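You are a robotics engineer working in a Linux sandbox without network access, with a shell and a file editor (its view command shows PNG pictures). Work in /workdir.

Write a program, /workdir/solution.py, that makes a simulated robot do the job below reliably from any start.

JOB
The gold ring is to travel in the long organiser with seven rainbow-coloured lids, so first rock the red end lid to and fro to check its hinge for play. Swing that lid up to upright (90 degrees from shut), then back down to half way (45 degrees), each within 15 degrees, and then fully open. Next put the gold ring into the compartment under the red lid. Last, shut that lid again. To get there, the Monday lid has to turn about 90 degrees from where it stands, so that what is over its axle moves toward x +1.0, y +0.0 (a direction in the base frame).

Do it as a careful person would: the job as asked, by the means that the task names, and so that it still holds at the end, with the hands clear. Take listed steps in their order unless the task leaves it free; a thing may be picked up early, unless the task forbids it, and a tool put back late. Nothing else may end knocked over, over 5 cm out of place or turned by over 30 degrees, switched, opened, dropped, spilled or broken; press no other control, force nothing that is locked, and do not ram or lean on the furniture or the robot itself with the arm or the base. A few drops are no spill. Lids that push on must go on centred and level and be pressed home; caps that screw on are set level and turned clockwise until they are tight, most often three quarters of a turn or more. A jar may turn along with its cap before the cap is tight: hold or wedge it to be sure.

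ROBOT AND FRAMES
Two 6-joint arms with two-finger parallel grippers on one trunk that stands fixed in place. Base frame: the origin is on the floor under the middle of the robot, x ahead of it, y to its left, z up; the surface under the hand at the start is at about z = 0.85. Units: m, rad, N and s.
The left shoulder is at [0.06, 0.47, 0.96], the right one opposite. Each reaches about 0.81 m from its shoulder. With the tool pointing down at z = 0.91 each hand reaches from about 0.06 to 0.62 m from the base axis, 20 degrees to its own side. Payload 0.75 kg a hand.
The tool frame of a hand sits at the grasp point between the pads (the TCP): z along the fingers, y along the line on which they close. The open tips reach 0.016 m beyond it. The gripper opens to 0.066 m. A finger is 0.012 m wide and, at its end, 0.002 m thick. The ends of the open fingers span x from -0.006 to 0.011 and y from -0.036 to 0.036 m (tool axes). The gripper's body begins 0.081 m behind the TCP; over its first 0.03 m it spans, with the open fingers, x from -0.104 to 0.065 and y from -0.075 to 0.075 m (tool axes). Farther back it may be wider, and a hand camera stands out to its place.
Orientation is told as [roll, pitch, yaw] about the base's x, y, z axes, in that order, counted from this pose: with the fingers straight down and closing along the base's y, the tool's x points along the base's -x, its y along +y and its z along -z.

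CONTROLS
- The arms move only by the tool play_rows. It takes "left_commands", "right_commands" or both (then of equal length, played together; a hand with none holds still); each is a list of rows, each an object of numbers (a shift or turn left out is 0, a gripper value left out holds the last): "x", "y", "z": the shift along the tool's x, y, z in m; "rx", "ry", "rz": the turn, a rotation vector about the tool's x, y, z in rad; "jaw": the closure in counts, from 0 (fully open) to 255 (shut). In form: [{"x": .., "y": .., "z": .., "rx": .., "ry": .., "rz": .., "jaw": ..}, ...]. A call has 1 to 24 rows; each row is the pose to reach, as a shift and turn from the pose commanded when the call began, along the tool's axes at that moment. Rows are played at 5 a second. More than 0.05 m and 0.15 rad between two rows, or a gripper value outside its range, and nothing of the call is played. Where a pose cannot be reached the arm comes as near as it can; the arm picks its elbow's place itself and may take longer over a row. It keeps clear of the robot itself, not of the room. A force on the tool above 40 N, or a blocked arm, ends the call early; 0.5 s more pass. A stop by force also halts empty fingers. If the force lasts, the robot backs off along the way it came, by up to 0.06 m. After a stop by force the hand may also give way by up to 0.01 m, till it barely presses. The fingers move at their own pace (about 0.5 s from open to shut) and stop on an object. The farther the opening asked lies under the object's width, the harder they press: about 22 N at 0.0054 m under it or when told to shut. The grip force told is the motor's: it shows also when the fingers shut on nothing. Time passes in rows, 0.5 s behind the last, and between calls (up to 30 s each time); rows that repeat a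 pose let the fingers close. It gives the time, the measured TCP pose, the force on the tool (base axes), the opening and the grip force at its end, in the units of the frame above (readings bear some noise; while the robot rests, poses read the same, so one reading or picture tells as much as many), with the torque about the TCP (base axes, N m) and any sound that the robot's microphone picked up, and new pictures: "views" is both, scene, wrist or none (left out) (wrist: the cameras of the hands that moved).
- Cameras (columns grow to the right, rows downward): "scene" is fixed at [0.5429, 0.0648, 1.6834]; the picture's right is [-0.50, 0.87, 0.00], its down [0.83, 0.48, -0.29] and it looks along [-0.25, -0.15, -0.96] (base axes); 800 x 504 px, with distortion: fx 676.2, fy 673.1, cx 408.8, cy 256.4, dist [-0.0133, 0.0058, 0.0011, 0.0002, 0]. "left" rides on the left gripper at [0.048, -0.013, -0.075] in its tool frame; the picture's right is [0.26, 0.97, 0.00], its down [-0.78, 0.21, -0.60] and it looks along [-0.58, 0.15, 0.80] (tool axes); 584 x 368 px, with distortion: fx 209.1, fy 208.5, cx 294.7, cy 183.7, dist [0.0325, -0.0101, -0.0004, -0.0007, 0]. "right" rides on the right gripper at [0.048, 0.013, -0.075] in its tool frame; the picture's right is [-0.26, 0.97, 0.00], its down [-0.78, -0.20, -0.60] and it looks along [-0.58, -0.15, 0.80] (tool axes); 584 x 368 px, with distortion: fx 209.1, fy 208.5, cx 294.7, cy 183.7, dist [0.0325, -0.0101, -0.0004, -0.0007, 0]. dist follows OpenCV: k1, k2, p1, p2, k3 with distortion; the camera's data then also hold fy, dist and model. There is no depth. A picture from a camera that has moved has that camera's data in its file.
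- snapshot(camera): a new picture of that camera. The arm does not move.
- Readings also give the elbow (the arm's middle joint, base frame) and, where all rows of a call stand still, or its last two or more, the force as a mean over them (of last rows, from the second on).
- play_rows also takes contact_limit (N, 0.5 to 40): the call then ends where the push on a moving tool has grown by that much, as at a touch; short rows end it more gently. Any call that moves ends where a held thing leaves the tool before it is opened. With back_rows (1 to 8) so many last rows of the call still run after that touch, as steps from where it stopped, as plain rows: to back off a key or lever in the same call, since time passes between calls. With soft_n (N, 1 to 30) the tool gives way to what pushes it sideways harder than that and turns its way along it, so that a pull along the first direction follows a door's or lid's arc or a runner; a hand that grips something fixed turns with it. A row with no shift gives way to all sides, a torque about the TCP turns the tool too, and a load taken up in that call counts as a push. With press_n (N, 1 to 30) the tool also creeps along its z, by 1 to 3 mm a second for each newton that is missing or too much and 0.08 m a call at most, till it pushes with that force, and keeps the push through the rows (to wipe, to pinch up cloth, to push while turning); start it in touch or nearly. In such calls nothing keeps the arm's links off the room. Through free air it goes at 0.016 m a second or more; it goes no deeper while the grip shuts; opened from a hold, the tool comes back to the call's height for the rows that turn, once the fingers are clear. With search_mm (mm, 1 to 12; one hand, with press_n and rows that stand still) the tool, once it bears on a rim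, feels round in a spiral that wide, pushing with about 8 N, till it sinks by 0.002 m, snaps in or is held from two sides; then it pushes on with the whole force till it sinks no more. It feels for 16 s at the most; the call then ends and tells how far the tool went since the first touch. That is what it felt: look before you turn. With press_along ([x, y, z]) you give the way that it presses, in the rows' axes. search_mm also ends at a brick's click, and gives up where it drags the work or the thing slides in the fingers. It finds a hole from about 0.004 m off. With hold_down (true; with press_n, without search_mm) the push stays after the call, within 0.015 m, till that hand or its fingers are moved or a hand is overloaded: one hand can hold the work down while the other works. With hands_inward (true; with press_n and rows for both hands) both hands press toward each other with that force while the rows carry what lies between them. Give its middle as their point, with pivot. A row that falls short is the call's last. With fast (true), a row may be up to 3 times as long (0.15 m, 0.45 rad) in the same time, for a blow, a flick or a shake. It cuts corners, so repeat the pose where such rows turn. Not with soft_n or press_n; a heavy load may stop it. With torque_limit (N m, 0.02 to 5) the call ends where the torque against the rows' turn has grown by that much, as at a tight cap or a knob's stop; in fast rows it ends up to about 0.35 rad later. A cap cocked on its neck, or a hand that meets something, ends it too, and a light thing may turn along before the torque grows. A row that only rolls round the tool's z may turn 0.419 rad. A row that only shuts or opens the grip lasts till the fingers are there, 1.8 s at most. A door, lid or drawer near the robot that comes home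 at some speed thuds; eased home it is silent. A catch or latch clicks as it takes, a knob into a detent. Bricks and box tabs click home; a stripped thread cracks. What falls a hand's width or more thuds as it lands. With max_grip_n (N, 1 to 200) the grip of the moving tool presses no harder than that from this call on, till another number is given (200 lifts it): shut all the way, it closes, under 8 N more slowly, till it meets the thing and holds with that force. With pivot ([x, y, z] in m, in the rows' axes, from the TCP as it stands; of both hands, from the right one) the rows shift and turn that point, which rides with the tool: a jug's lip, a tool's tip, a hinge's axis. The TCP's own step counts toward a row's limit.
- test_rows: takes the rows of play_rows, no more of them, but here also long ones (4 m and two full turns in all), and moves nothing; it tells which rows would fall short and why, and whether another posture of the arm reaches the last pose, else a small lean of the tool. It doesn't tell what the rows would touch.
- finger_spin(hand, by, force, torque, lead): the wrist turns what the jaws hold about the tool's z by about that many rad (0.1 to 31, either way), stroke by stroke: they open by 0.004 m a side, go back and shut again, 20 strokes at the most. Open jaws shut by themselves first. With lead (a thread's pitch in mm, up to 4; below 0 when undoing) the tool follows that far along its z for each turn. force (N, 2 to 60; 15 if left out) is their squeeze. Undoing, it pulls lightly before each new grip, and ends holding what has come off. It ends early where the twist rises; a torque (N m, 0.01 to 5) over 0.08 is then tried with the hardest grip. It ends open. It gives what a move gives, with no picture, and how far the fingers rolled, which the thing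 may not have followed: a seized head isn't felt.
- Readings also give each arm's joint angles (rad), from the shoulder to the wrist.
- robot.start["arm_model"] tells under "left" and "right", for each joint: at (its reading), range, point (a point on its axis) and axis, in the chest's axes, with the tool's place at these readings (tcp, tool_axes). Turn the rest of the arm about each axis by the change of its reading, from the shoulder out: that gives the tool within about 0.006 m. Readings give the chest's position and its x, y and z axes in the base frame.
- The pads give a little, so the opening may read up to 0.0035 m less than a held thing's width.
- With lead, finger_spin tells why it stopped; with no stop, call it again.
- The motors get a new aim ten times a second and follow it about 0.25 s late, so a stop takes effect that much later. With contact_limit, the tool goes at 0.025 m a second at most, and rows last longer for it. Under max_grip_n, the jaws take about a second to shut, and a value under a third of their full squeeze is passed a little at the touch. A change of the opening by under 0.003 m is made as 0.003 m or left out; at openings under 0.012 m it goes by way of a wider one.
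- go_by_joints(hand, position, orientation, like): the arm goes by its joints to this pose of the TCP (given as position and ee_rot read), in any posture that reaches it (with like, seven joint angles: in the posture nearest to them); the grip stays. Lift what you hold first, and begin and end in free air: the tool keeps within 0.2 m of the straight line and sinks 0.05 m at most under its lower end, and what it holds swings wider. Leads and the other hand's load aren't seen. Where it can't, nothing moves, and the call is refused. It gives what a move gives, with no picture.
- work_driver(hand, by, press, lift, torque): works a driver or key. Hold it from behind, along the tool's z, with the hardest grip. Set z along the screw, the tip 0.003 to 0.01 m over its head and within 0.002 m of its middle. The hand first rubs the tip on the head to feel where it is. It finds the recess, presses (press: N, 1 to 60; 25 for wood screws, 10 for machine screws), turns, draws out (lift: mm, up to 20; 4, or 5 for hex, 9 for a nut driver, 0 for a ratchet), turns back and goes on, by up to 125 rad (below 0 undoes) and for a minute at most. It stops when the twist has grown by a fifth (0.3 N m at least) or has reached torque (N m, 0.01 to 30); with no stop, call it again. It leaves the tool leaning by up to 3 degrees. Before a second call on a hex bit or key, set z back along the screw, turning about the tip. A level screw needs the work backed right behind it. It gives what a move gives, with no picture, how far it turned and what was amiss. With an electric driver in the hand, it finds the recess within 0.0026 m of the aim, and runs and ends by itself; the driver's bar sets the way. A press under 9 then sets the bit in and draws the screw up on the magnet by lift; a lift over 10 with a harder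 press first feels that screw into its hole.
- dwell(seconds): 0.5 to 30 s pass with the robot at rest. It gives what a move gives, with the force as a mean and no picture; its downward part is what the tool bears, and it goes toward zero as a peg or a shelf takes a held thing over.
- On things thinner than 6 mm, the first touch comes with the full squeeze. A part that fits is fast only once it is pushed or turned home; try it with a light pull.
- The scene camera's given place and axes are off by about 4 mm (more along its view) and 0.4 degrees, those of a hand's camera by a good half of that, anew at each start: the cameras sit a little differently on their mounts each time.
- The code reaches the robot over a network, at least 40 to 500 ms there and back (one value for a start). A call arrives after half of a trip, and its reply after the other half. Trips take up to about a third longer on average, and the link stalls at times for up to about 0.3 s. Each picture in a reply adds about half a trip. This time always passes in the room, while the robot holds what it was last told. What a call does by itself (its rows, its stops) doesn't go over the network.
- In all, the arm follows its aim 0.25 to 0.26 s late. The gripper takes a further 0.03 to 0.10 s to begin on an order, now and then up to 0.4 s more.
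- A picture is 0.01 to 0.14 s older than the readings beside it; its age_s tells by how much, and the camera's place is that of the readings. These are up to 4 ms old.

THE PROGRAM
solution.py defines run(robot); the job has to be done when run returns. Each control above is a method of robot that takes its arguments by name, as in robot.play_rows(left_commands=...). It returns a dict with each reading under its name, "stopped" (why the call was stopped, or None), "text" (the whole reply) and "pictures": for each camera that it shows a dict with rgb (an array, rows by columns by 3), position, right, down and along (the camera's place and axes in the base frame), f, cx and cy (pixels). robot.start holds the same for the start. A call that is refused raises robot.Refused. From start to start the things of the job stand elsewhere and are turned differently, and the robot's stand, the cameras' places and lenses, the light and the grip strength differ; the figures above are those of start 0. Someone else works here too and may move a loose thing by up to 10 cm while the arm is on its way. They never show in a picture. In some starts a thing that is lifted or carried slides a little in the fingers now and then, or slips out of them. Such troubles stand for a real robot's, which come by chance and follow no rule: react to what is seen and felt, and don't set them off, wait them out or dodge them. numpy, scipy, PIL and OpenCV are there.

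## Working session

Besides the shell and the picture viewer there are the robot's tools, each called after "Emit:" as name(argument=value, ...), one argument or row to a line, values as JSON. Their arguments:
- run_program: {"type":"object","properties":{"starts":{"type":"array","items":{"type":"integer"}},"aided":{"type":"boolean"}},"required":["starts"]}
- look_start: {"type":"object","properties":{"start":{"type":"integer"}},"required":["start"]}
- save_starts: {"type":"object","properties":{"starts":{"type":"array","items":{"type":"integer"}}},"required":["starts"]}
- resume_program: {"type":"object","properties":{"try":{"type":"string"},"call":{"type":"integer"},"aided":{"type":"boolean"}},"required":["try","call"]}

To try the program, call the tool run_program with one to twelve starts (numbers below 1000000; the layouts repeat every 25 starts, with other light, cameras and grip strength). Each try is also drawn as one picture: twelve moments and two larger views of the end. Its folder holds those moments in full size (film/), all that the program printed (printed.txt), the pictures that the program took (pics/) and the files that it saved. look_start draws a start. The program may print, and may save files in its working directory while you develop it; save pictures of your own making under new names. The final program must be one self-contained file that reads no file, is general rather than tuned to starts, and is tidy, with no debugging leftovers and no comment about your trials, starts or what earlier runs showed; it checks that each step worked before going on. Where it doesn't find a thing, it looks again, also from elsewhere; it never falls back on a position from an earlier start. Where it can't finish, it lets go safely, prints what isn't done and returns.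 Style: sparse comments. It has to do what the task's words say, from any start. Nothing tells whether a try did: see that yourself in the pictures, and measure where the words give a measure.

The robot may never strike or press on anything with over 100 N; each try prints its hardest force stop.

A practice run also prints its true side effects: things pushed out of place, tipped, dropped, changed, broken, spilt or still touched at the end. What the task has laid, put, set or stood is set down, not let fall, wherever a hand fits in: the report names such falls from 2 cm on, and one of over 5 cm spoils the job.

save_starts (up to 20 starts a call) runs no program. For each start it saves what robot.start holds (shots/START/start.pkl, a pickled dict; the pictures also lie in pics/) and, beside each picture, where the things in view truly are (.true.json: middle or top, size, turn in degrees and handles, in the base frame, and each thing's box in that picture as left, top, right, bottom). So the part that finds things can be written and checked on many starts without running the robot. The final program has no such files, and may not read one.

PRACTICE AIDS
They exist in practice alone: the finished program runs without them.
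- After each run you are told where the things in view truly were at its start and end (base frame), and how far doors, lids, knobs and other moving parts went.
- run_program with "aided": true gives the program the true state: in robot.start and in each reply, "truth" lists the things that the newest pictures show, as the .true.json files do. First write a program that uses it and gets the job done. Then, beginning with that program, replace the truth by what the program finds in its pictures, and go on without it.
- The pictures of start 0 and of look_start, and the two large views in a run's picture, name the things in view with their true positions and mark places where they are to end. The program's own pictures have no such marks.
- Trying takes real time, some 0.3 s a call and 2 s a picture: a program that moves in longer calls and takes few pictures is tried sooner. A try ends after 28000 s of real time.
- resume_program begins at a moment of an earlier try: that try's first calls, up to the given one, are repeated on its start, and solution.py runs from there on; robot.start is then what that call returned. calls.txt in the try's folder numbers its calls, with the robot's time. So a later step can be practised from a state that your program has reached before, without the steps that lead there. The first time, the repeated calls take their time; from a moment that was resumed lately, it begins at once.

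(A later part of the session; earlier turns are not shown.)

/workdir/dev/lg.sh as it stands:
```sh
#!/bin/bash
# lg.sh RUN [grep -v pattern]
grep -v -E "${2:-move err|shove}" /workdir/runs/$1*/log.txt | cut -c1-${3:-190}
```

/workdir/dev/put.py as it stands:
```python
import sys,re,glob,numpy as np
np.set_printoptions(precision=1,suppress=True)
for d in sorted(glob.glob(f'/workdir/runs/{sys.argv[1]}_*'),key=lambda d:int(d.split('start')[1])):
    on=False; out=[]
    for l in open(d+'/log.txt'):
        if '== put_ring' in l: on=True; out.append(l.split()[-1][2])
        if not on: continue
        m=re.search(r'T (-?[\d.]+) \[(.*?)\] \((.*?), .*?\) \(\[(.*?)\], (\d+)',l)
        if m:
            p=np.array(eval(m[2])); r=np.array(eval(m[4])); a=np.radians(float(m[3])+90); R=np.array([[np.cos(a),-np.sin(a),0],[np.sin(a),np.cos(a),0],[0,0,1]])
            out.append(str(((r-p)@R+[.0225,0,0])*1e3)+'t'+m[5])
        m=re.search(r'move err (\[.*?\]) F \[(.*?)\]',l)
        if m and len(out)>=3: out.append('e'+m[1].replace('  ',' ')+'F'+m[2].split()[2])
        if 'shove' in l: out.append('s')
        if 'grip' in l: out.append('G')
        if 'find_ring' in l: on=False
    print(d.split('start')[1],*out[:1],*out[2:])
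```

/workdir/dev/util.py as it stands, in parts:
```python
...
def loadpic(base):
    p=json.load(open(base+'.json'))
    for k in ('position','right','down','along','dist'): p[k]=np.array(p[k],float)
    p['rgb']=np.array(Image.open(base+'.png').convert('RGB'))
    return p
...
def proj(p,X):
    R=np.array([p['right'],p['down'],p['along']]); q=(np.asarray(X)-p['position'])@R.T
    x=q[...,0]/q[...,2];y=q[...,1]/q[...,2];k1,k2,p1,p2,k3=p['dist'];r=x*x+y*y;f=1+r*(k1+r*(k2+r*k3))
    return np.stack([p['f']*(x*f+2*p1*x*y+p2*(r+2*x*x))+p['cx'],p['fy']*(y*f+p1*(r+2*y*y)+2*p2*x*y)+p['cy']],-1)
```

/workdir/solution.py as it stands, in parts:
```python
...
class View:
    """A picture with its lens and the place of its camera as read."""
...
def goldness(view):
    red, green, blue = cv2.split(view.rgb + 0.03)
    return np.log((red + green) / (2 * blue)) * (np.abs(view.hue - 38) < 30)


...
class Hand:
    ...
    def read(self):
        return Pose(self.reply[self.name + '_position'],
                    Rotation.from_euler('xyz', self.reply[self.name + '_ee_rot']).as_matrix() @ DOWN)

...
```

Emit:
run_program(
  starts=[216,230,232,235,238,239,240,243],
  aided=true,
)

```text
start 216: the program ran to its end; ended at 397 s after 193 calls; force stops 0; side effects: none; picture: runs/029_start216/film.png
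truly, at the start (base frame, m): Monday lid middle [0.477, 0.014, 0.876], turned to -0.0 degrees (shut 0.0, open 120.0); gold ring middle [0.458, 0.077, 0.853], turned -62.0 degrees; Monday compartment top [0.48, 0.014, 0.853], turned -90.0 degrees; Thursday lid middle [0.477, -0.09, 0.876], turned to -0.0 degrees (shut 0.0, open 120.0); Friday lid middle [0.477, -0.125, 0.876], turned to -0.0 degrees (shut 0.0, open 120.0); Wednesday lid middle [0.477, -0.056, 0.876], turned to -0.0 degrees (shut 0.0, open 120.0); Saturday lid middle [0.477, -0.159, 0.876], turned to -0.0 degrees (shut 0.0, open 120.0); Tuesday lid middle [0.477, -0.021, 0.876], turned to -0.0 degrees (shut 0.0, open 120.0); weekly pill organiser middle [0.48, -0.09, 0.862], turned -90.0 degrees; Sunday lid middle [0.477, -0.194, 0.876], turned to -0.0 degrees (shut 0.0, open 120.0); travel bottle cap middle [0.61, 0.23, 0.968], turned -80.0 degrees; travel bottle middle [0.61, 0.23, 0.911], turned -80.0 degrees; mixing cup middle [0.6, 0.12, 0.885], turned -90.0 degrees; hand wash bottle pump middle [0.715, 0.13, 1.009], slid to -0.0 (shut 0.0, open 0.012); measuring jug middle [0.63, 0.38, 0.922], turned 110.0 degrees; lavender oil bottle cap middle [0.73, 0.23, 0.963], turned -90.0 degrees
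truly, at the end (base frame, m): Monday lid middle [0.519, 0.016, 0.897], turned to 120.0 degrees (shut 0.0, open 120.0); gold ring middle [0.449, 0.093, 0.86], turned -81.0 degrees; Monday compartment top [0.481, 0.016, 0.853], turned -90.0 degrees; Sunday lid middle [0.477, -0.191, 0.876], turned to -0.0 degrees (shut 0.0, open 120.0); Saturday lid middle [0.477, -0.156, 0.876], turned to -0.0 degrees (shut 0.0, open 120.0); Friday lid middle [0.477, -0.122, 0.876], turned to -0.0 degrees (shut 0.0, open 120.0); Thursday lid middle [0.477, -0.087, 0.876], turned to -0.0 degrees (shut 0.0, open 120.0); weekly pill organiser middle [0.48, -0.087, 0.862], turned -90.0 degrees; travel bottle cap middle [0.61, 0.23, 0.968], turned -80.0 degrees; Wednesday lid middle [0.477, -0.053, 0.876], turned to -0.0 degrees (shut 0.0, open 120.0); travel bottle middle [0.61, 0.23, 0.911], turned -80.0 degrees; Tuesday lid middle [0.477, -0.018, 0.876], turned to -0.0 degrees (shut 0.0, open 120.0); measuring jug middle [0.63, 0.38, 0.922], turned 110.0 degrees; sponge middle [0.62, -0.31, 0.866]; mixing cup middle [0.6, 0.12, 0.885], turned -90.0 degrees
truly, parts that move: Monday lid turns from 0 (shut) to 120 (open) degrees: -0 at the start, -0 to 120 on the way, 120 at the end; Thursday lid turns from 0 (shut) to 120 (open) degrees: -0 at the start, -0 to -0 on the way, -0 at the end; Friday lid turns from 0 (shut) to 120 (open) degrees: -0 at the start, -0 to -0 on the way, -0 at the end; Wednesday lid turns from 0 (shut) to 120 (open) degrees: -0 at the start, -0 to -0 on the way, -0 at the end; Saturday lid turns from 0 (shut) to 120 (open) degrees: -0 at the start, -0 to -0 on the way, -0 at the end; Tuesday lid turns from 0 (shut) to 120 (open) degrees: -0 at the start, -0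 to -0 on the way, -0 at the end; Sunday lid turns from 0 (shut) to 120 (open) degrees: -0 at the start, -0 to -0 on the way, -0 at the end; hand wash bottle pump slides from 0 (shut) to 12 (open) mm: -0 at the start, -0 to -0 on the way, -0 at the end
FAULT drop2
Setback while putting the ring in: the ring is not in the fingers.
Setback while putting the ring in: the ring was not found.
Setback while putting the ring in: the ring was not found.
Setback while putting the ring in: the ring was not found.
Setback while putting the ring in: the ring was not found.
Not done: putting the ring in, shutting the lid.

start 230: the program ran to its end; ended at 220 s after 157 calls; force stops 0; side effects: none; picture: runs/029_start230/film.png
truly, at the start (base frame, m): Monday lid middle [0.477, -0.036, 0.876], turned to -0.0 degrees (shut 0.0, open 120.0); gold ring middle [0.384, 0.015, 0.853], turned -107.0 degrees; Monday compartment top [0.48, -0.036, 0.853], turned -90.0 degrees; Wednesday lid middle [0.477, -0.105, 0.876], turned to -0.0 degrees (shut 0.0, open 120.0); Thursday lid middle [0.477, -0.14, 0.876], turned to -0.0 degrees (shut 0.0, open 120.0); Tuesday lid middle [0.477, -0.071, 0.876], turned to -0.0 degrees (shut 0.0, open 120.0); travel bottle cap middle [0.61, 0.18, 0.968], turned -80.0 degrees; Friday lid middle [0.477, -0.175, 0.876], turned to -0.0 degrees (shut 0.0, open 120.0); weekly pill organiser middle [0.48, -0.14, 0.862], turned -90.0 degrees; Saturday lid middle [0.477, -0.209, 0.876], turned to -0.0 degrees (shut 0.0, open 120.0); Sunday lid middle [0.477, -0.244, 0.876], turned to -0.0 degrees (shut 0.0, open 120.0); travel bottle middle [0.61, 0.18, 0.911], turned -80.0 degrees; mixing cup middle [0.6, 0.07, 0.885],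 turned -90.0 degrees; measuring jug middle [0.63, 0.33, 0.922], turned 110.0 degrees; hand wash bottle pump middle [0.715, 0.08, 1.009], slid to -0.0 (shut 0.0, open 0.012); lavender oil bottle cap middle [0.73, 0.18, 0.963], turned -90.0 degrees
truly, at the end (base frame, m): Monday lid middle [0.481, -0.032, 0.876], turned to -0.0 degrees (shut 0.0, open 120.0); gold ring middle [0.485, -0.03, 0.856], turned 178.0 degrees; Monday compartment top [0.484, -0.032, 0.853], turned -91.0 degrees; Sunday lid middle [0.478, -0.239, 0.876], turned to -0.0 degrees (shut 0.0, open 120.0); Saturday lid middle [0.479, -0.204, 0.876], turned to -0.0 degrees (shut 0.0, open 120.0); Friday lid middle [0.479, -0.17, 0.876], turned to -0.0 degrees (shut 0.0, open 120.0); Thursday lid middle [0.479, -0.135, 0.876], turned to -0.0 degrees (shut 0.0, open 120.0); weekly pill organiser middle [0.483, -0.135, 0.862], turned -91.0 degrees; Wednesday lid middle [0.48, -0.101, 0.876], turned to -0.0 degrees (shut 0.0, open 120.0); Tuesday lid middle [0.48, -0.066, 0.876], turned to -0.0 degrees (shut 0.0, open 120.0); travel bottle middle [0.61, 0.18, 0.911], turned -80.0 degrees; sponge middle [0.62, -0.36, 0.866]
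truly, parts that move: Monday lid turns from 0 (shut) to 120 (open) degrees: -0 at the start, -0 to 120 on the way, -0 at the end; Wednesday lid turns from 0 (shut) to 120 (open) degrees: -0 at the start, -0 to -0 on the way, -0 at the end; Thursday lid turns from 0 (shut) to 120 (open) degrees: -0 at the start, -0 to -0 on the way, -0 at the end; Tuesday lid turns from 0 (shut) to 120 (open) degrees: -0 at the start, -0 to -0 on the way, -0 at the end; Friday lid turns from 0 (shut) to 120 (open) degrees: -0 at the start, -0 to -0 on the way, -0 at the end; Saturday lid turns from 0 (shut) to 120 (open) degrees: -0 at the start, -0 to -0 on the way, -0 at the end; Sunday lid turns from 0 (shut) to 120 (open) degrees: -0 at the start, -0 to -0 on the way, -0 at the end; hand wash bottle pump slides from 0 (shut) to 12 (open) mm: -0 at the start, -0 to -0 on the way, -0 at the end
FAULT drop2
Setback while putting the ring in: the ring is not in the fingers.
Done.

start 232: the program ran to its end; ended at 169 s after 122 calls; force stops 0; side effects: none; picture: runs/029_start232/film.png
truly, at the start (base frame, m): Monday lid middle [0.477, -0.036, 0.876], turned to -0.0 degrees (shut 0.0, open 120.0); gold ring middle [0.31, -0.05, 0.853], turned -75.0 degrees; Monday compartment top [0.48, -0.036, 0.853], turned -90.0 degrees; Thursday lid middle [0.477, -0.14, 0.876], turned to -0.0 degrees (shut 0.0, open 120.0); Wednesday lid middle [0.477, -0.105, 0.876], turned to -0.0 degrees (shut 0.0, open 120.0); Friday lid middle [0.477, -0.175, 0.876], turned to -0.0 degrees (shut 0.0, open 120.0); Tuesday lid middle [0.477, -0.071, 0.876], turned to -0.0 degrees (shut 0.0, open 120.0); Saturday lid middle [0.477, -0.209, 0.876], turned to -0.0 degrees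 (shut 0.0, open 120.0); weekly pill organiser middle [0.48, -0.14, 0.862], turned -90.0 degrees; Sunday lid middle [0.477, -0.244, 0.876], turned to -0.0 degrees (shut 0.0, open 120.0); travel bottle cap middle [0.61, 0.18, 0.968], turned -80.0 degrees; mixing cup middle [0.6, 0.07, 0.885], turned -90.0 degrees; travel bottle middle [0.61, 0.18, 0.911], turned -80.0 degrees; hand wash bottle pump middle [0.715, 0.08, 1.009], slid to -0.0 (shut 0.0, open 0.012)
truly, at the end (base frame, m): Monday lid middle [0.478, -0.035, 0.876], turned to -0.0 degrees (shut 0.0, open 120.0); Monday compartment top [0.481, -0.035, 0.853], turned -90.0 degrees; Sunday lid middle [0.478, -0.242, 0.876], turned to -0.0 degrees (shut 0.0, open 120.0); Saturday lid middle [0.478, -0.208, 0.876], turned to -0.0 degrees (shut 0.0, open 120.0); Friday lid middle [0.478, -0.173, 0.876], turned to -0.0 degrees (shut 0.0, open 120.0); Thursday lid middle [0.478, -0.139, 0.876], turned to -0.0 degrees (shut 0.0, open 120.0); weekly pill organiser middle [0.481, -0.139, 0.862], turned -90.0 degrees; Wednesday lid middle [0.478, -0.104, 0.876], turned to -0.0 degrees (shut 0.0, open 120.0); Tuesday lid middle [0.478, -0.069, 0.876], turned to -0.0 degrees (shut 0.0, open 120.0); travel bottle middle [0.61, 0.18, 0.911], turned -80.0 degrees; sponge middle [0.62, -0.36, 0.866]
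truly, parts that move: Monday lid turns from 0 (shut) to 120 (open) degrees: -0 at the start, -0 to 120 on the way, -0 at the end; Thursday lid turns from 0 (shut) to 120 (open) degrees: -0 at the start, -0 to -0 on the way, -0 at the end; Wednesday lid turns from 0 (shut) to 120 (open) degrees: -0 at the start, -0 to -0 on the way, -0 at the end; Friday lid turns from 0 (shut) to 120 (open) degrees: -0 at the start, -0 to -0 on the way, -0 at the end; Tuesday lid turns from 0 (shut) to 120 (open) degrees: -0 at the start, -0 to -0 on the way, -0 at the end; Saturday lid turns from 0 (shut) to 120 (open) degrees: -0 at the start, -0 to -0 on the way, -0 at the end; Sunday lid turns from 0 (shut) to 120 (open) degrees: -0 at the start, -0 to -0 on the way, -0 at the end; hand wash bottle pump slides from 0 (shut) to 12 (open) mm: -0 at the start, -0 to -0 on the way, -0 at the end
FAULT drop2
Setback while putting the ring in: the ring is not in the fingers.
Done.

start 235: the program ran to its end; ended at 211 s after 140 calls; force stops 0; side effects: none; picture: runs/029_start235/film.png
truly, at the start (base frame, m): Monday lid middle [0.527, -0.036, 0.876], turned to -0.0 degrees (shut 0.0, open 120.0); gold ring middle [0.358, -0.117, 0.853], turned -150.0 degrees; Monday compartment top [0.53, -0.036, 0.853], turned -90.0 degrees; Tuesday lid middle [0.527, -0.071, 0.876], turned to -0.0 degrees (shut 0.0, open 120.0); Thursday lid middle [0.527, -0.14, 0.876], turned to -0.0 degrees (shut 0.0, open 120.0); Wednesday lid middle [0.527, -0.105, 0.876], turned to -0.0 degrees (shut 0.0, open 120.0); Friday lid middle [0.527, -0.175, 0.876], turned to -0.0 degrees (shut 0.0, open 120.0); Saturday lid middle [0.527, -0.209, 0.876], turned to -0.0 degrees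 (shut 0.0, open 120.0); weekly pill organiser middle [0.53, -0.14, 0.862], turned -90.0 degrees; Sunday lid middle [0.527, -0.244, 0.876], turned to -0.0 degrees (shut 0.0, open 120.0); travel bottle cap middle [0.66, 0.18, 0.968], turned -80.0 degrees; mixing cup middle [0.65, 0.07, 0.885], turned -90.0 degrees; travel bottle middle [0.66, 0.18, 0.911], turned -80.0 degrees
truly, at the end (base frame, m): Monday lid middle [0.539, -0.024, 0.876], turned to -0.0 degrees (shut 0.0, open 120.0); Monday compartment top [0.542, -0.025, 0.853], turned -93.0 degrees; Sunday lid middle [0.529, -0.232, 0.876], turned to -0.0 degrees (shut 0.0, open 120.0); Saturday lid middle [0.53, -0.197, 0.876], turned to -0.0 degrees (shut 0.0, open 120.0); Friday lid middle [0.532, -0.163, 0.876], turned to -0.0 degrees (shut 0.0, open 120.0); Thursday lid middle [0.534, -0.128, 0.876], turned to -0.0 degrees (shut 0.0, open 120.0); weekly pill organiser middle [0.537, -0.128, 0.862], turned -93.0 degrees; Wednesday lid middle [0.535, -0.094, 0.876], turned to -0.0 degrees (shut 0.0, open 120.0); Tuesday lid middle [0.537, -0.059, 0.876], turned to -0.0 degrees (shut 0.0, open 120.0); travel bottle cap middle [0.66, 0.18, 0.968], turned -80.0 degrees
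truly, parts that move: Monday lid turns from 0 (shut) to 120 (open) degrees: -0 at the start, -0 to 120 on the way, -0 at the end; Tuesday lid turns from 0 (shut) to 120 (open) degrees: -0 at the start, -0 to -0 on the way, -0 at the end; Thursday lid turns from 0 (shut) to 120 (open) degrees: -0 at the start, -0 to -0 on the way, -0 at the end; Wednesday lid turns from 0 (shut) to 120 (open) degrees: -0 at the start, -0 to -0 on the way, -0 at the end; Friday lid turns from 0 (shut) to 120 (open) degrees: -0 at the start, -0 to -0 on the way, -0 at the end; Saturday lid turns from 0 (shut) to 120 (open) degrees: -0 at the start, -0 to -0 on the way, -0 at the end; Sunday lid turns from 0 (shut) to 120 (open) degrees: -0 at the start, -0 to -0 on the way, -0 at the end
FAULT drop2
Setback while putting the ring in: the ring is not in the fingers.
Done.

start 238: the program ran to its end; ended at 167 s after 109 calls; force stops 0; side effects: none; picture: runs/029_start238/film.png
truly, at the start (base frame, m): Monday lid middle [0.527, -0.036, 0.876], turned to -0.0 degrees (shut 0.0, open 120.0); gold ring middle [0.368, -0.011, 0.853], turned 109.0 degrees; Monday compartment top [0.53, -0.036, 0.853], turned -90.0 degrees; Friday lid middle [0.527, -0.175, 0.876], turned to -0.0 degrees (shut 0.0, open 120.0); Thursday lid middle [0.527, -0.14, 0.876], turned to -0.0 degrees (shut 0.0, open 120.0); Saturday lid middle [0.527, -0.209, 0.876], turned to -0.0 degrees (shut 0.0, open 120.0); Wednesday lid middle [0.527, -0.105, 0.876], turned to -0.0 degrees (shut 0.0, open 120.0); Sunday lid middle [0.527, -0.244, 0.876], turned to -0.0 degrees (shut 0.0, open 120.0); weekly pill organiser middle [0.53, -0.14, 0.862], turned -90.0 degrees; Tuesday lid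 middle [0.527, -0.071, 0.876], turned to -0.0 degrees (shut 0.0, open 120.0); travel bottle cap middle [0.66, 0.18, 0.968], turned -80.0 degrees; mixing cup middle [0.65, 0.07, 0.885], turned -90.0 degrees; travel bottle middle [0.66, 0.18, 0.911], turned -80.0 degrees
truly, at the end (base frame, m): Monday lid middle [0.531, -0.031, 0.876], turned to -0.0 degrees (shut 0.0, open 120.0); Monday compartment top [0.534, -0.031, 0.853], turned -91.0 degrees; Sunday lid middle [0.528, -0.238, 0.876], turned to -0.0 degrees (shut 0.0, open 120.0); Saturday lid middle [0.529, -0.204, 0.876], turned to -0.0 degrees (shut 0.0, open 120.0); Friday lid middle [0.529, -0.169, 0.876], turned to -0.0 degrees (shut 0.0, open 120.0); Thursday lid middle [0.529, -0.135, 0.876], turned to -0.0 degrees (shut 0.0, open 120.0); weekly pill organiser middle [0.533, -0.135, 0.862], turned -91.0 degrees; Wednesday lid middle [0.53, -0.1, 0.876], turned to -0.0 degrees (shut 0.0, open 120.0); Tuesday lid middle [0.53, -0.065, 0.876], turned to -0.0 degrees (shut 0.0, open 120.0); travel bottle cap middle [0.66, 0.18, 0.968], turned -80.0 degrees
truly, parts that move: Monday lid turns from 0 (shut) to 120 (open) degrees: -0 at the start, -0 to 120 on the way, -0 at the end; Friday lid turns from 0 (shut) to 120 (open) degrees: -0 at the start, -0 to -0 on the way, -0 at the end; Thursday lid turns from 0 (shut) to 120 (open) degrees: -0 at the start, -0 to -0 on the way, -0 at the end; Saturday lid turns from 0 (shut) to 120 (open) degrees: -0 at the start, -0 to -0 on the way, -0 at the end; Wednesday lid turns from 0 (shut) to 120 (open) degrees: -0 at the start, -0 to -0 on the way, -0 at the end; Sunday lid turns from 0 (shut) to 120 (open) degrees: -0 at the start, -0 to -0 on the way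, -0 at the end; Tuesday lid turns from 0 (shut) to 120 (open) degrees: -0 at the start, -0 to -0 on the way, -0 at the end
FAULT drop2
Setback while putting the ring in: the ring is not in the fingers.
Done.

start 239: the program ran to its end; ended at 212 s after 151 calls; force stops 0; side effects: none; picture: runs/029_start239/film.png
truly, at the start (base frame, m): Monday lid middle [0.477, 0.014, 0.876], turned to -0.0 degrees (shut 0.0, open 120.0); gold ring middle [0.312, 0.002, 0.853], turned -9.0 degrees; Monday compartment top [0.48, 0.014, 0.853], turned -90.0 degrees; Tuesday lid middle [0.477, -0.021, 0.876], turned to -0.0 degrees (shut 0.0, open 120.0); Thursday lid middle [0.477, -0.09, 0.876], turned to -0.0 degrees (shut 0.0, open 120.0); Wednesday lid middle [0.477, -0.056, 0.876], turned to -0.0 degrees (shut 0.0, open 120.0); Friday lid middle [0.477, -0.125, 0.876], turned to -0.0 degrees (shut 0.0, open 120.0); Saturday lid middle [0.477, -0.159, 0.876], turned to -0.0 degrees (shut 0.0, open 120.0); weekly pill organiser middle [0.48, -0.09, 0.862], turned -90.0 degrees; Sunday lid middle [0.477, -0.194, 0.876], turned to -0.0 degrees (shut 0.0, open 120.0); travel bottle cap middle [0.61, 0.23, 0.968], turned -80.0 degrees; mixing cup middle [0.6, 0.12, 0.885], turned -90.0 degrees; travel bottle middle [0.61, 0.23, 0.911], turned -80.0 degrees; hand wash bottle pump middle [0.715, 0.13, 1.009], slid to -0.0 (shut 0.0, open 0.012); measuring jug middle [0.63, 0.38, 0.922], turned 110.0 degrees; hand wash bottle middle [0.72, 0.13, 0.917], turned -90.0 degrees
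truly, at the end (base frame, m): Monday lid middle [0.478, 0.013, 0.876], turned to -0.0 degrees (shut 0.0, open 120.0); Monday compartment top [0.481, 0.013, 0.853], turned -90.0 degrees; Sunday lid middle [0.478, -0.194, 0.876], turned to -0.0 degrees (shut 0.0, open 120.0); Saturday lid middle [0.478, -0.16, 0.876], turned to -0.0 degrees (shut 0.0, open 120.0); Friday lid middle [0.478, -0.125, 0.876], turned to -0.0 degrees (shut 0.0, open 120.0); Thursday lid middle [0.478, -0.091, 0.876], turned to -0.0 degrees (shut 0.0, open 120.0); weekly pill organiser middle [0.481, -0.091, 0.862], turned -90.0 degrees; Wednesday lid middle [0.478, -0.056, 0.876], turned to -0.0 degrees (shut 0.0, open 120.0); travel bottle cap middle [0.61, 0.23, 0.968], turned -80.0 degrees; Tuesday lid middle [0.478, -0.021, 0.876], turned to -0.0 degrees (shut 0.0, open 120.0); travel bottle middle [0.61, 0.23, 0.911], turned -80.0 degrees; measuring jug middle [0.63, 0.38, 0.922], turned 110.0 degrees; mixing cup middle [0.6, 0.12, 0.885], turned -90.0 degrees
truly, parts that move: Monday lid turns from 0 (shut) to 120 (open) degrees: -0 at the start, -0 to 120 on the way, -0 at the end; Tuesday lid turns from 0 (shut) to 120 (open) degrees: -0 at the start, -0 to -0 on the way, -0 at the end; Thursday lid turns from 0 (shut) to 120 (open) degrees: -0 at the start, -0 to -0 on the way, -0 at the end; Wednesday lid turns from 0 (shut) to 120 (open) degrees: -0 at the start, -0 to -0 on the way, -0 at the end; Friday lid turns from 0 (shut) to 120 (open) degrees: -0 at the start, -0 to -0 on the way, -0 at the end; Saturday lid turns from 0 (shut) to 120 (open) degrees: -0 at the start, -0 to -0 on the way, -0 at the end; Sunday lid turns from 0 (shut) to 120 (open) degrees: -0 at the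 start, -0 to -0 on the way, -0 at the end; hand wash bottle pump slides from 0 (shut) to 12 (open) mm: -0 at the start, -0 to -0 on the way, -0 at the end
FAULT drop2
Setback while putting the ring in: the ring is not in the fingers.
Done.

start 240: the program ran to its end; ended at 188 s after 138 calls; force stops 0; side effects: none; picture: runs/029_start240/film.png
truly, at the start (base frame, m): Monday lid middle [0.527, -0.036, 0.876], turned to -0.0 degrees (shut 0.0, open 120.0); gold ring middle [0.477, -0.009, 0.853], turned 62.0 degrees; Monday compartment top [0.53, -0.036, 0.853], turned -90.0 degrees; Friday lid middle [0.527, -0.175, 0.876], turned to -0.0 degrees (shut 0.0, open 120.0); Thursday lid middle [0.527, -0.14, 0.876], turned to -0.0 degrees (shut 0.0, open 120.0); Saturday lid middle [0.527, -0.209, 0.876], turned to -0.0 degrees (shut 0.0, open 120.0); Wednesday lid middle [0.527, -0.106, 0.876], turned to -0.0 degrees (shut 0.0, open 120.0); Sunday lid middle [0.527, -0.244, 0.876], turned to -0.0 degrees (shut 0.0, open 120.0); Tuesday lid middle [0.527, -0.071, 0.876], turned to -0.0 degrees (shut 0.0, open 120.0); weekly pill organiser middle [0.53, -0.14, 0.862], turned -90.0 degrees; travel bottle cap middle [0.66, 0.18, 0.968], turned -80.0 degrees; mixing cup middle [0.65, 0.07, 0.885], turned -90.0 degrees; travel bottle middle [0.66, 0.18, 0.911], turned -80.0 degrees
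truly, at the end (base frame, m): Monday lid middle [0.533, -0.034, 0.876], turned to -0.0 degrees (shut 0.0, open 120.0); gold ring middle [0.537, -0.036, 0.856], turned -135.0 degrees; Monday compartment top [0.536, -0.034, 0.853], turned -92.0 degrees; Sunday lid middle [0.527, -0.242, 0.876], turned to -0.0 degrees (shut 0.0, open 120.0); Saturday lid middle [0.528, -0.207, 0.876], turned to -0.0 degrees (shut 0.0, open 120.0); Friday lid middle [0.529, -0.172, 0.876], turned to -0.0 degrees (shut 0.0, open 120.0); Thursday lid middle [0.53, -0.138, 0.876], turned to -0.0 degrees (shut 0.0, open 120.0); weekly pill organiser middle [0.533, -0.138, 0.862], turned -92.0 degrees; Wednesday lid middle [0.531, -0.103, 0.876], turned to -0.0 degrees (shut 0.0, open 120.0); Tuesday lid middle [0.532, -0.069, 0.876], turned to -0.0 degrees (shut 0.0, open 120.0)
truly, parts that move: Monday lid turns from 0 (shut) to 120 (open) degrees: -0 at the start, -0 to 120 on the way, -0 at the end; Friday lid turns from 0 (shut) to 120 (open) degrees: -0 at the start, -0 to -0 on the way, -0 at the end; Thursday lid turns from 0 (shut) to 120 (open) degrees: -0 at the start, -0 to -0 on the way, -0 at the end; Saturday lid turns from 0 (shut) to 120 (open) degrees: -0 at the start, -0 to -0 on the way, -0 at the end; Wednesday lid turns from 0 (shut) to 120 (open) degrees: -0 at the start, -0 to -0 on the way, -0 at the end; Sunday lid turns from 0 (shut) to 120 (open) degrees: -0 at the start, -0 to -0 on the way, -0 at the end; Tuesday lid turns from 0 (shut) to 120 (open) degrees: -0 at the start, -0 to -0 on the way, -0 at the end
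FAULT drop2
Setback while putting the ring in: the ring is not in the fingers.
Done.

start 243: the program ran to its end; ended at 336 s after 194 calls; force stops 0; side effects: none; picture: runs/029_start243/film.png
truly, at the start (base frame, m): Monday lid middle [0.477, -0.036, 0.876], turned to -0.0 degrees (shut 0.0, open 120.0); gold ring middle [0.346, -0.13, 0.853], turned 153.0 degrees; Monday compartment top [0.48, -0.036, 0.853], turned -90.0 degrees; Thursday lid middle [0.477, -0.14, 0.876], turned to -0.0 degrees (shut 0.0, open 120.0); Wednesday lid middle [0.477, -0.105, 0.876], turned to -0.0 degrees (shut 0.0, open 120.0); Friday lid middle [0.477, -0.175, 0.876], turned to -0.0 degrees (shut 0.0, open 120.0); Tuesday lid middle [0.477, -0.071, 0.876], turned to -0.0 degrees (shut 0.0, open 120.0); Saturday lid middle [0.477, -0.209, 0.876], turned to -0.0 degrees (shut 0.0, open 120.0); weekly pill organiser middle [0.48, -0.14, 0.862], turned -90.0 degrees; Sunday lid middle [0.477, -0.244, 0.876], turned to -0.0 degrees (shut 0.0, open 120.0); travel bottle cap middle [0.61, 0.18, 0.968], turned -80.0 degrees; mixing cup middle [0.6, 0.07, 0.885], turned -90.0 degrees; travel bottle middle [0.61, 0.18, 0.911], turned -80.0 degrees; measuring jug middle [0.63, 0.33, 0.922], turned 110.0 degrees; hand wash bottle pump middle [0.715, 0.08, 1.009], slid to -0.0 (shut 0.0, open 0.012)
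truly, at the end (base frame, m): Monday lid middle [0.52, -0.033, 0.897], turned to 120.0 degrees (shut 0.0, open 120.0); gold ring middle [0.398, -0.036, 0.86], turned -132.0 degrees; Monday compartment top [0.482, -0.033, 0.853], turned -90.0 degrees; Sunday lid middle [0.478, -0.24, 0.876], turned to -0.0 degrees (shut 0.0, open 120.0); Saturday lid middle [0.478, -0.206, 0.876], turned to -0.0 degrees (shut 0.0, open 120.0); Friday lid middle [0.478, -0.171, 0.876], turned to -0.0 degrees (shut 0.0, open 120.0); Thursday lid middle [0.478, -0.137, 0.876], turned to -0.0 degrees (shut 0.0, open 120.0); weekly pill organiser middle [0.481, -0.137, 0.862], turned -90.0 degrees; Wednesday lid middle [0.478, -0.102, 0.876], turned to -0.0 degrees (shut 0.0, open 120.0); Tuesday lid middle [0.478, -0.068, 0.876], turned to -0.0 degrees (shut 0.0, open 120.0); travel bottle cap middle [0.61, 0.18, 0.968], turned -80.0 degrees; measuring jug middle [0.63, 0.33, 0.922], turned 110.0 degrees; travel bottle middle [0.61, 0.18, 0.911], turned -80.0 degrees; sponge middle [0.62, -0.36, 0.866]
truly, parts that move: Monday lid turns from 0 (shut) to 120 (open) degrees: -0 at the start, -0 to 120 on the way, 120 at the end; Thursday lid turns from 0 (shut) to 120 (open) degrees: -0 at the start, -0 to -0 on the way, -0 at the end; Wednesday lid turns from 0 (shut) to 120 (open) degrees: -0 at the start, -0 to -0 on the way, -0 at the end; Friday lid turns from 0 (shut) to 120 (open) degrees: -0 at the start, -0 to -0 on the way, -0 at the end; Tuesday lid turns from 0 (shut) to 120 (open) degrees: -0 at the start, -0 to -0 on the way, -0 at the end; Saturday lid turns from 0 (shut) to 120 (open) degrees: -0 at the start, -0 to -0 on the way, -0 at the end; Sunday lid turns from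 0 (shut) to 120 (open) degrees: -0 at the start, -0 to -0 on the way, -0 at the end; hand wash bottle pump slides from 0 (shut) to 12 (open) mm: -0 at the start, -0 to -0 on the way, -0 at the end
FAULT drop2
Setback while putting the ring in: the ring is not in the fingers.
Setback while putting the ring in: the ring was not found.
Setback while putting the ring in: the ring was not found.
Setback while putting the ring in: the ring was not found.
Setback while putting the ring in: the ring was not found.
Not done: putting the ring in, shutting the lid.
```

```bash
cd /workdir; python3 dev/sm.py 029 | cut -c1-260; for s in 216 230 232 235 238 239 240 243; do echo "-- $s"; dev/lg.sh 029_start$s 'shove|grip' 150 | sed -n '/FAULT drop2 at/,/== shut/p' | grep -E "FAULT|find_ring \(|plan|well\? True" | head -5; done; python3 dev/put.py 029 | sed -E 's/^([0-9]+).*( [lr] .*)$/\1\2/' | cut -c1-260
```

```text
216 ll popF 21 homeF 0 Fmax 34 el 1.03 [89.1, 43.9, 120.0] drag(0,2) ring(-32,77,860) clicks 0 ['pop47', '[87] !! SETBACK the ring is not in the fingers', '[115] !! SETBACK the ring was not found', '[141] !! SETBACK the ring was not found', '[167] !! SETBACK t
230 rrr popF 26 homeF 22l Fmax 30 el 1.01 [90.9, 46.6, 120.0] drag(4,4) ring(0,2,856) clicks 1 ['pop76', '[101] !! SETBACK the ring is not in the fingers'] Done.
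232 rr popF 20 homeF 25l Fmax 37 el 1.13 [91.3, 45.9, 120.0] drag(2,1) ring(-1,-5,856) clicks 1 ['pop71', '[91] !! SETBACK the ring is not in the fingers'] Done.
235 rrr popF 12 homeF 14r Fmax 32 el 1.07 [87.1, 47.4, 120.0] drag(12,10) ring(2,0,856) clicks 1 ['pop50', '[90] !! SETBACK the ring is not in the fingers'] Done.
238 rr popF 16 homeF 10r Fmax 29 el 1.04 [89.0, 43.9, 120.0] drag(4,4) ring(6,1,856) clicks 1 ['pop49', '[88] !! SETBACK the ring is not in the fingers'] Done.
239 lll popF 19 homeF 16l Fmax 36 el 1.20 [85.0, 45.2, 120.0] drag(0,-1) ring(3,-4,856) clicks 1 ['pop52', '[98] !! SETBACK the ring is not in the fingers'] Done.
240 rrr popF 22 homeF 20r Fmax 32 el 1.06 [90.9, 42.1, 120.0] drag(6,1) ring(0,-1,856) clicks 1 ['pop64', '[88] !! SETBACK the ring is not in the fingers'] Done.
243 rr popF 20 homeF 0 Fmax 30 el 1.07 [90.1, 44.7, 120.0] drag(2,3) ring(-84,-3,860) clicks 0 ['pop54', '[89] !! SETBACK the ring is not in the fingers', '[116] !! SETBACK the ring was not found', '[142] !! SETBACK the ring was not found', '[168] !! SETBACK t
-- 216
[83] !! FAULT drop2 at 1.1043717540185174
[91] find_ring (array([ 595.1, -281.9,  853. ]), 0.03) T 120.0 [0.504, 0.016, 0.874] (-90.0, 0) ([0.449, 0.093, 0.86], 90)
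[95] find_ring (array([485.9, -22.2, 853. ]), 0.03) T 120.0 [0.504, 0.016, 0.874] (-90.0, 0) ([0.449, 0.093, 0.86], 90)
[99] find_ring (array([700.1, -20.1, 853. ]), 0.04) T 120.0 [0.504, 0.016, 0.874] (-90.0, 0) ([0.449, 0.093, 0.86], 90)
[103] find_ring (array([492.2, -22.2, 853. ]), 0.03) T 120.0 [0.504, 0.016, 0.874] (-90.0, 0) ([0.449, 0.093, 0.86], 90)
-- 230
[97] !! FAULT drop2 at 0.8236084518452533
[104] find_ring (array([395.6,   2.3, 853. ]), 0.14) T 120.0 [0.51, -0.031, 0.874] (-91.0, 0) ([0.391, 0.008, 0.853], 180)
[104] plan right take [ 12.9  22.4 -96.6] put [ 14.4  55.5 -81.9] ring in box [-120.7   37.5  -21. ]
[132] find_ring in well? True T 120.0 [0.509, -0.031, 0.874] (-91.0, 0) ([0.486, -0.029, 0.856], 180)
-- 232
[87] !! FAULT drop2 at 1.3360985951843876
[94] find_ring in well? True 
-- 235
[86] !! FAULT drop2 at 0.9447109859147548
[93] find_ring (array([503.4, -41.1, 853. ]), 0.15) T 120.0 [0.558, -0.035, 0.874] (-91.0, 0) ([0.5, -0.039, 0.853], 0)
[93] plan right take [ 64.3   0.  -76.6] put [ 19.9  61.1 -76.6] ring in box [-57.9  -4.4 -21. ]
[122] find_ring in well? True T 120.0 [0.557, -0.035, 0.874] (-92.0, 0) ([0.536, -0.035, 0.856], 0)
-- 238
[84] !! FAULT drop2 at 1.5773935106831378
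[91] find_ring in well? True T 120.0 [0.557, -0.032, 0.874] (-91.0, 0) ([0.541, -0.031, 0.856], 180)
-- 239
[94] !! FAULT drop2 at 0.4450043381172414
[102] find_ring (array([404. ,  40.1, 853. ]), 0.18) T 120.0 [0.505, 0.014, 0.874] (-91.0, 0) ([0.399, 0.053, 0.853], 0)
[102] plan left take [  6.7 -25.  -96.6] put [ 14.4 -55.5 -81.9] ring in box [-105.6   35.6  -21. ]
[127] find_ring in well? True T 120.0 [0.504, 0.015, 0.874] (-90.0, 0) ([0.484, 0.011, 0.856], 0)
-- 240
[84] !! FAULT drop2 at 0.5068376167104633
[91] find_ring (array([462.8, -54.4, 853. ]), 0.14) T 120.0 [0.557, -0.035, 0.874] (-91.0, 0) ([0.466, -0.054, 0.853], 180)
[91] plan right take [ 24.2  24.2 -94. ] put [ 19.9  61.1 -76.6] ring in box [-90.7 -21.4 -21. ]
[117] find_ring in well? True T 120.0 [0.56, -0.035, 0.874] (-92.0, 0) ([0.538, -0.036, 0.856], 180)
-- 243
[85] !! FAULT drop2 at 0.9519810643669049
[92] find_ring (array([450.9, -85.9, 853. ]), 0.03) T 120.0 [0.505, -0.033, 0.874] (-90.0, 0) ([0.398, -0.036, 0.86], 90)
[96] find_ring (array([499.9, -79.6, 853. ]), 0.04) T 120.0 [0.505, -0.033, 0.874] (-90.0, 0) ([0.398, -0.036, 0.86], 90)
[100] find_ring (array([ 550.3, -312.7,  853. ]), 0.02) T 120.0 [0.505, -0.033, 0.874] (-90.0, 0) ([0.398, -0.036, 0.86], 90)
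[104] find_ring (array([255.6, -55.8, 853. ]), 0.04) T 120.0 [0.505, -0.033, 0.874] (-90.0, 0) ([0.398, -0.036, 0.86], 90)
216
230 r [-50.5 -60.3  26. ]t159 e[0.4 0.3 0.3]F0. [-0.5 -0.4 11. ]t160 e[0.7 0.4 0.7]F1.1 e[2.7 0.3 2.8]F5.3 e[0.4 0.8 1. ]F5.6 G e[-0.5 2.3 2.1]F-4. e[-2.9 0.1 6.7]F2.9 [ -0.5   1.6 -18. ]t180
232
235 r [-0.4 -3.4 13. ]t2 e[ 1. -1.1 2.1]F0.7 e[-0.2 -0.7 -2.9]F4.6 e[-0.9 -0.5 -0.9]F-8.4 e[-1.9 -1. -0.7]F6.5 e[-2.4 -0.8 -3.4]F2. G e[2.4 0.7 2.3]F-4.6 e[-0.  0.1 5.8]F3.9 [  1.5  -0.7 -18. ]t0
238
239 l [-1.5 -2.4 10. ]t19 e[-0.7 -0.5 0.2]F0.7 e[-0.1 -0.5 -1. ]F4.8 e[-0.5 -0.2 -0.2]F5.7 G e[-0.6 -0.5 1.3]F-3.9 e[-0.6 -0.  4.5]F5.4 [  2.5  -4.  -18. ]t0
240 r [ 2.6 -3.3  7. ]t162 e[-0. -0. -2.4]F0.7 e[-1.2 0.1 -2.7]F-4.3 e[-0.2 -1.1 -3.1]F-5.1 e[ 0.5 -0.7 -0.5]F-2.8 e[-0.9 -0.1 -0.5]F5.3 e[-0.1 0.3 0.3]F4.8 G e[0.6 0.8 2.5]F-5.1 e[-0.9 -2.2 7.4]F3.6 [  0.5  -1.8 -18. ]t180
243
```

```bash
cd /workdir; ls runs/029_start216/pics | grep png | tr '\n' ' '; echo; ls runs/029_start243/pics | grep png | tr '\n' ' '; cat dev/util.py | head -40; cat runs/029_start243/pics/*_scene.json | head -c 700
```

```text
000_left.png 000_right.png 000_scene.png 001_left.png 002_right.png 006_scene.png 007_scene.png 010_right.png 022_left.png 025_left.png 046_left.png 053_right.png 055_right.png 063_right.png 071_right.png 075_right.png 083_right.png 086_scene.png 090_left.png 093_left.png 096_left.png 103_left.png 105_left.png 114_scene.png 115_scene.png 118_right.png 123_left.png 128_right.png 133_left.png 138_right.png 142_left.png 145_scene.png 146_scene.png 149_right.png 154_left.png 158_right.png 163_left.png 168_right.png 172_left.png 175_scene.png 176_scene.png 179_right.png 183_left.png 188_right.png 193_left.png 197_right.png 202_left.png 204_scene.png 205_scene.png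 208_right.png 212_left.png 217_right.png 221_left.png 226_right.png 230_left.png 
000_left.png 000_right.png 000_scene.png 001_left.png 002_right.png 006_scene.png 007_scene.png 010_right.png 012_right.png 025_left.png 027_left.png 049_left.png 056_right.png 063_right.png 071_right.png 074_right.png 082_right.png 085_scene.png 089_right.png 092_right.png 095_right.png 102_right.png 104_right.png 112_scene.png 113_scene.png 116_right.png 121_left.png 126_right.png 131_left.png 136_right.png 140_left.png 143_scene.png 144_scene.png 147_right.png 152_left.png 157_right.png 161_left.png 166_right.png 171_left.png 173_scene.png 174_scene.png 177_right.png 182_left.png 186_right.png 191_left.png 195_right.png 200_left.png 202_scene.png 203_scene.png 206_right.png 210_left.png 215_right.png 219_left.png 224_right.png 228_left.png import json,pickle,numpy as np,cv2
from PIL import Image
np.set_printoptions(precision=4, suppress=True, linewidth=160)
def loadpic(base):
    p=json.load(open(base+'.json'))
    for k in ('position','right','down','along','dist'): p[k]=np.array(p[k],float)
    p['rgb']=np.array(Image.open(base+'.png').convert('RGB'))
    return p
def true(s): return {x['name']:x for x in json.load(open(f'/workdir/shots/{s}/pics/000_scene.true.json'))['things']}
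def proj(p,X):
    R=np.array([p['right'],p['down'],p['along']]); q=(np.asarray(X)-p['position'])@R.T
    x=q[...,0]/q[...,2];y=q[...,1]/q[...,2];k1,k2,p1,p2,k3=p['dist'];r=x*x+y*y;f=1+r*(k1+r*(k2+r*k3))
    return np.stack([p['f']*(x*f+2*p1*x*y+p2*(r+2*x*x))+p['cx'],p['fy']*(y*f+p1*(r+2*y*y)+2*p2*x*y)+p['cy']],-1)
{"position": [0.5211, -0.0463, 1.6824], "right": [0.1878, 0.9822, 0.0], "down": [0.9507, -0.1817, -0.2514], "along": [-0.247, 0.0472, -0.9679], "f": 676.2, "cx": 408.8, "cy": 256.4, "fy": 673.1, "dist": [-0.0133, 0.0058, 0.0011, 0.0002, 0], "model": "radial", "age_s": 0.03}{"position": [0.5211, -0.0463, 1.6824], "right": [0.1878, 0.9822, 0.0], "down": [0.9507, -0.1817, -0.2514], "along": [-0.247, 0.0472, -0.9679], "f": 676.2, "cx": 408.8, "cy": 256.4, "fy": 673.1, "dist": [-0.0133, 0.0058, 0.0011, 0.0002, 0], "model": "radial", "age_s": 0.031}{"position": [0.5211, -0.0463, 1.6824], "right": [0.1878, 0.9822, 0.0], "down": [0.9507, -0.1817, -0.2514], "along": [-0.247, 0.0472, -0.9679], "f": 67
```

```bash
cd /workdir; cat > dev/st1.py <<'E'
import sys; sys.path.insert(0,'/workdir/dev')
from util import *
src=open('/workdir/solution.py').read().split('import pickle, sys, traceback')[0]; exec(src)
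rows=[]
for d,X0,names in (('029_start216',[0.449,0.093,0.86],'114_scene 118_right 123_left 128_right 133_left 138_right 142_left'),('029_start243',[0.398,-0.036,0.86],'112_scene 116_right 121_left 126_right 131_left 136_right 140_left')):
    a,b=[],[]
    for n in names.split():
        p=loadpic(f'/workdir/runs/{d}/pics/{n}'); v=View(p); u=proj(p,X0).astype(int)
        g=np.clip(goldness(v)*400,0,255).astype(np.uint8)
        for src_,dst in ((p['rgb'][...,::-1],a),(np.dstack([g]*3),b)):
            im=cv2.copyMakeBorder(np.ascontiguousarray(src_),200,200,200,200,cv2.BORDER_CONSTANT)
            u=np.clip(u,-150,[p['rgb'].shape[1]+150,p['rgb'].shape[0]+150])
            dst.append(cv2.resize(im[u[1]+165:u[1]+235,u[0]+165:u[0]+235],None,fx=3,fy=3,interpolation=cv2.INTER_NEAREST))
    rows+=[np.hstack(a),np.hstack(b)]
cv2.imwrite('/workdir/pics/v.png',np.vstack(rows))
E
python3 dev/st1.py
```

```text
(no output)
```

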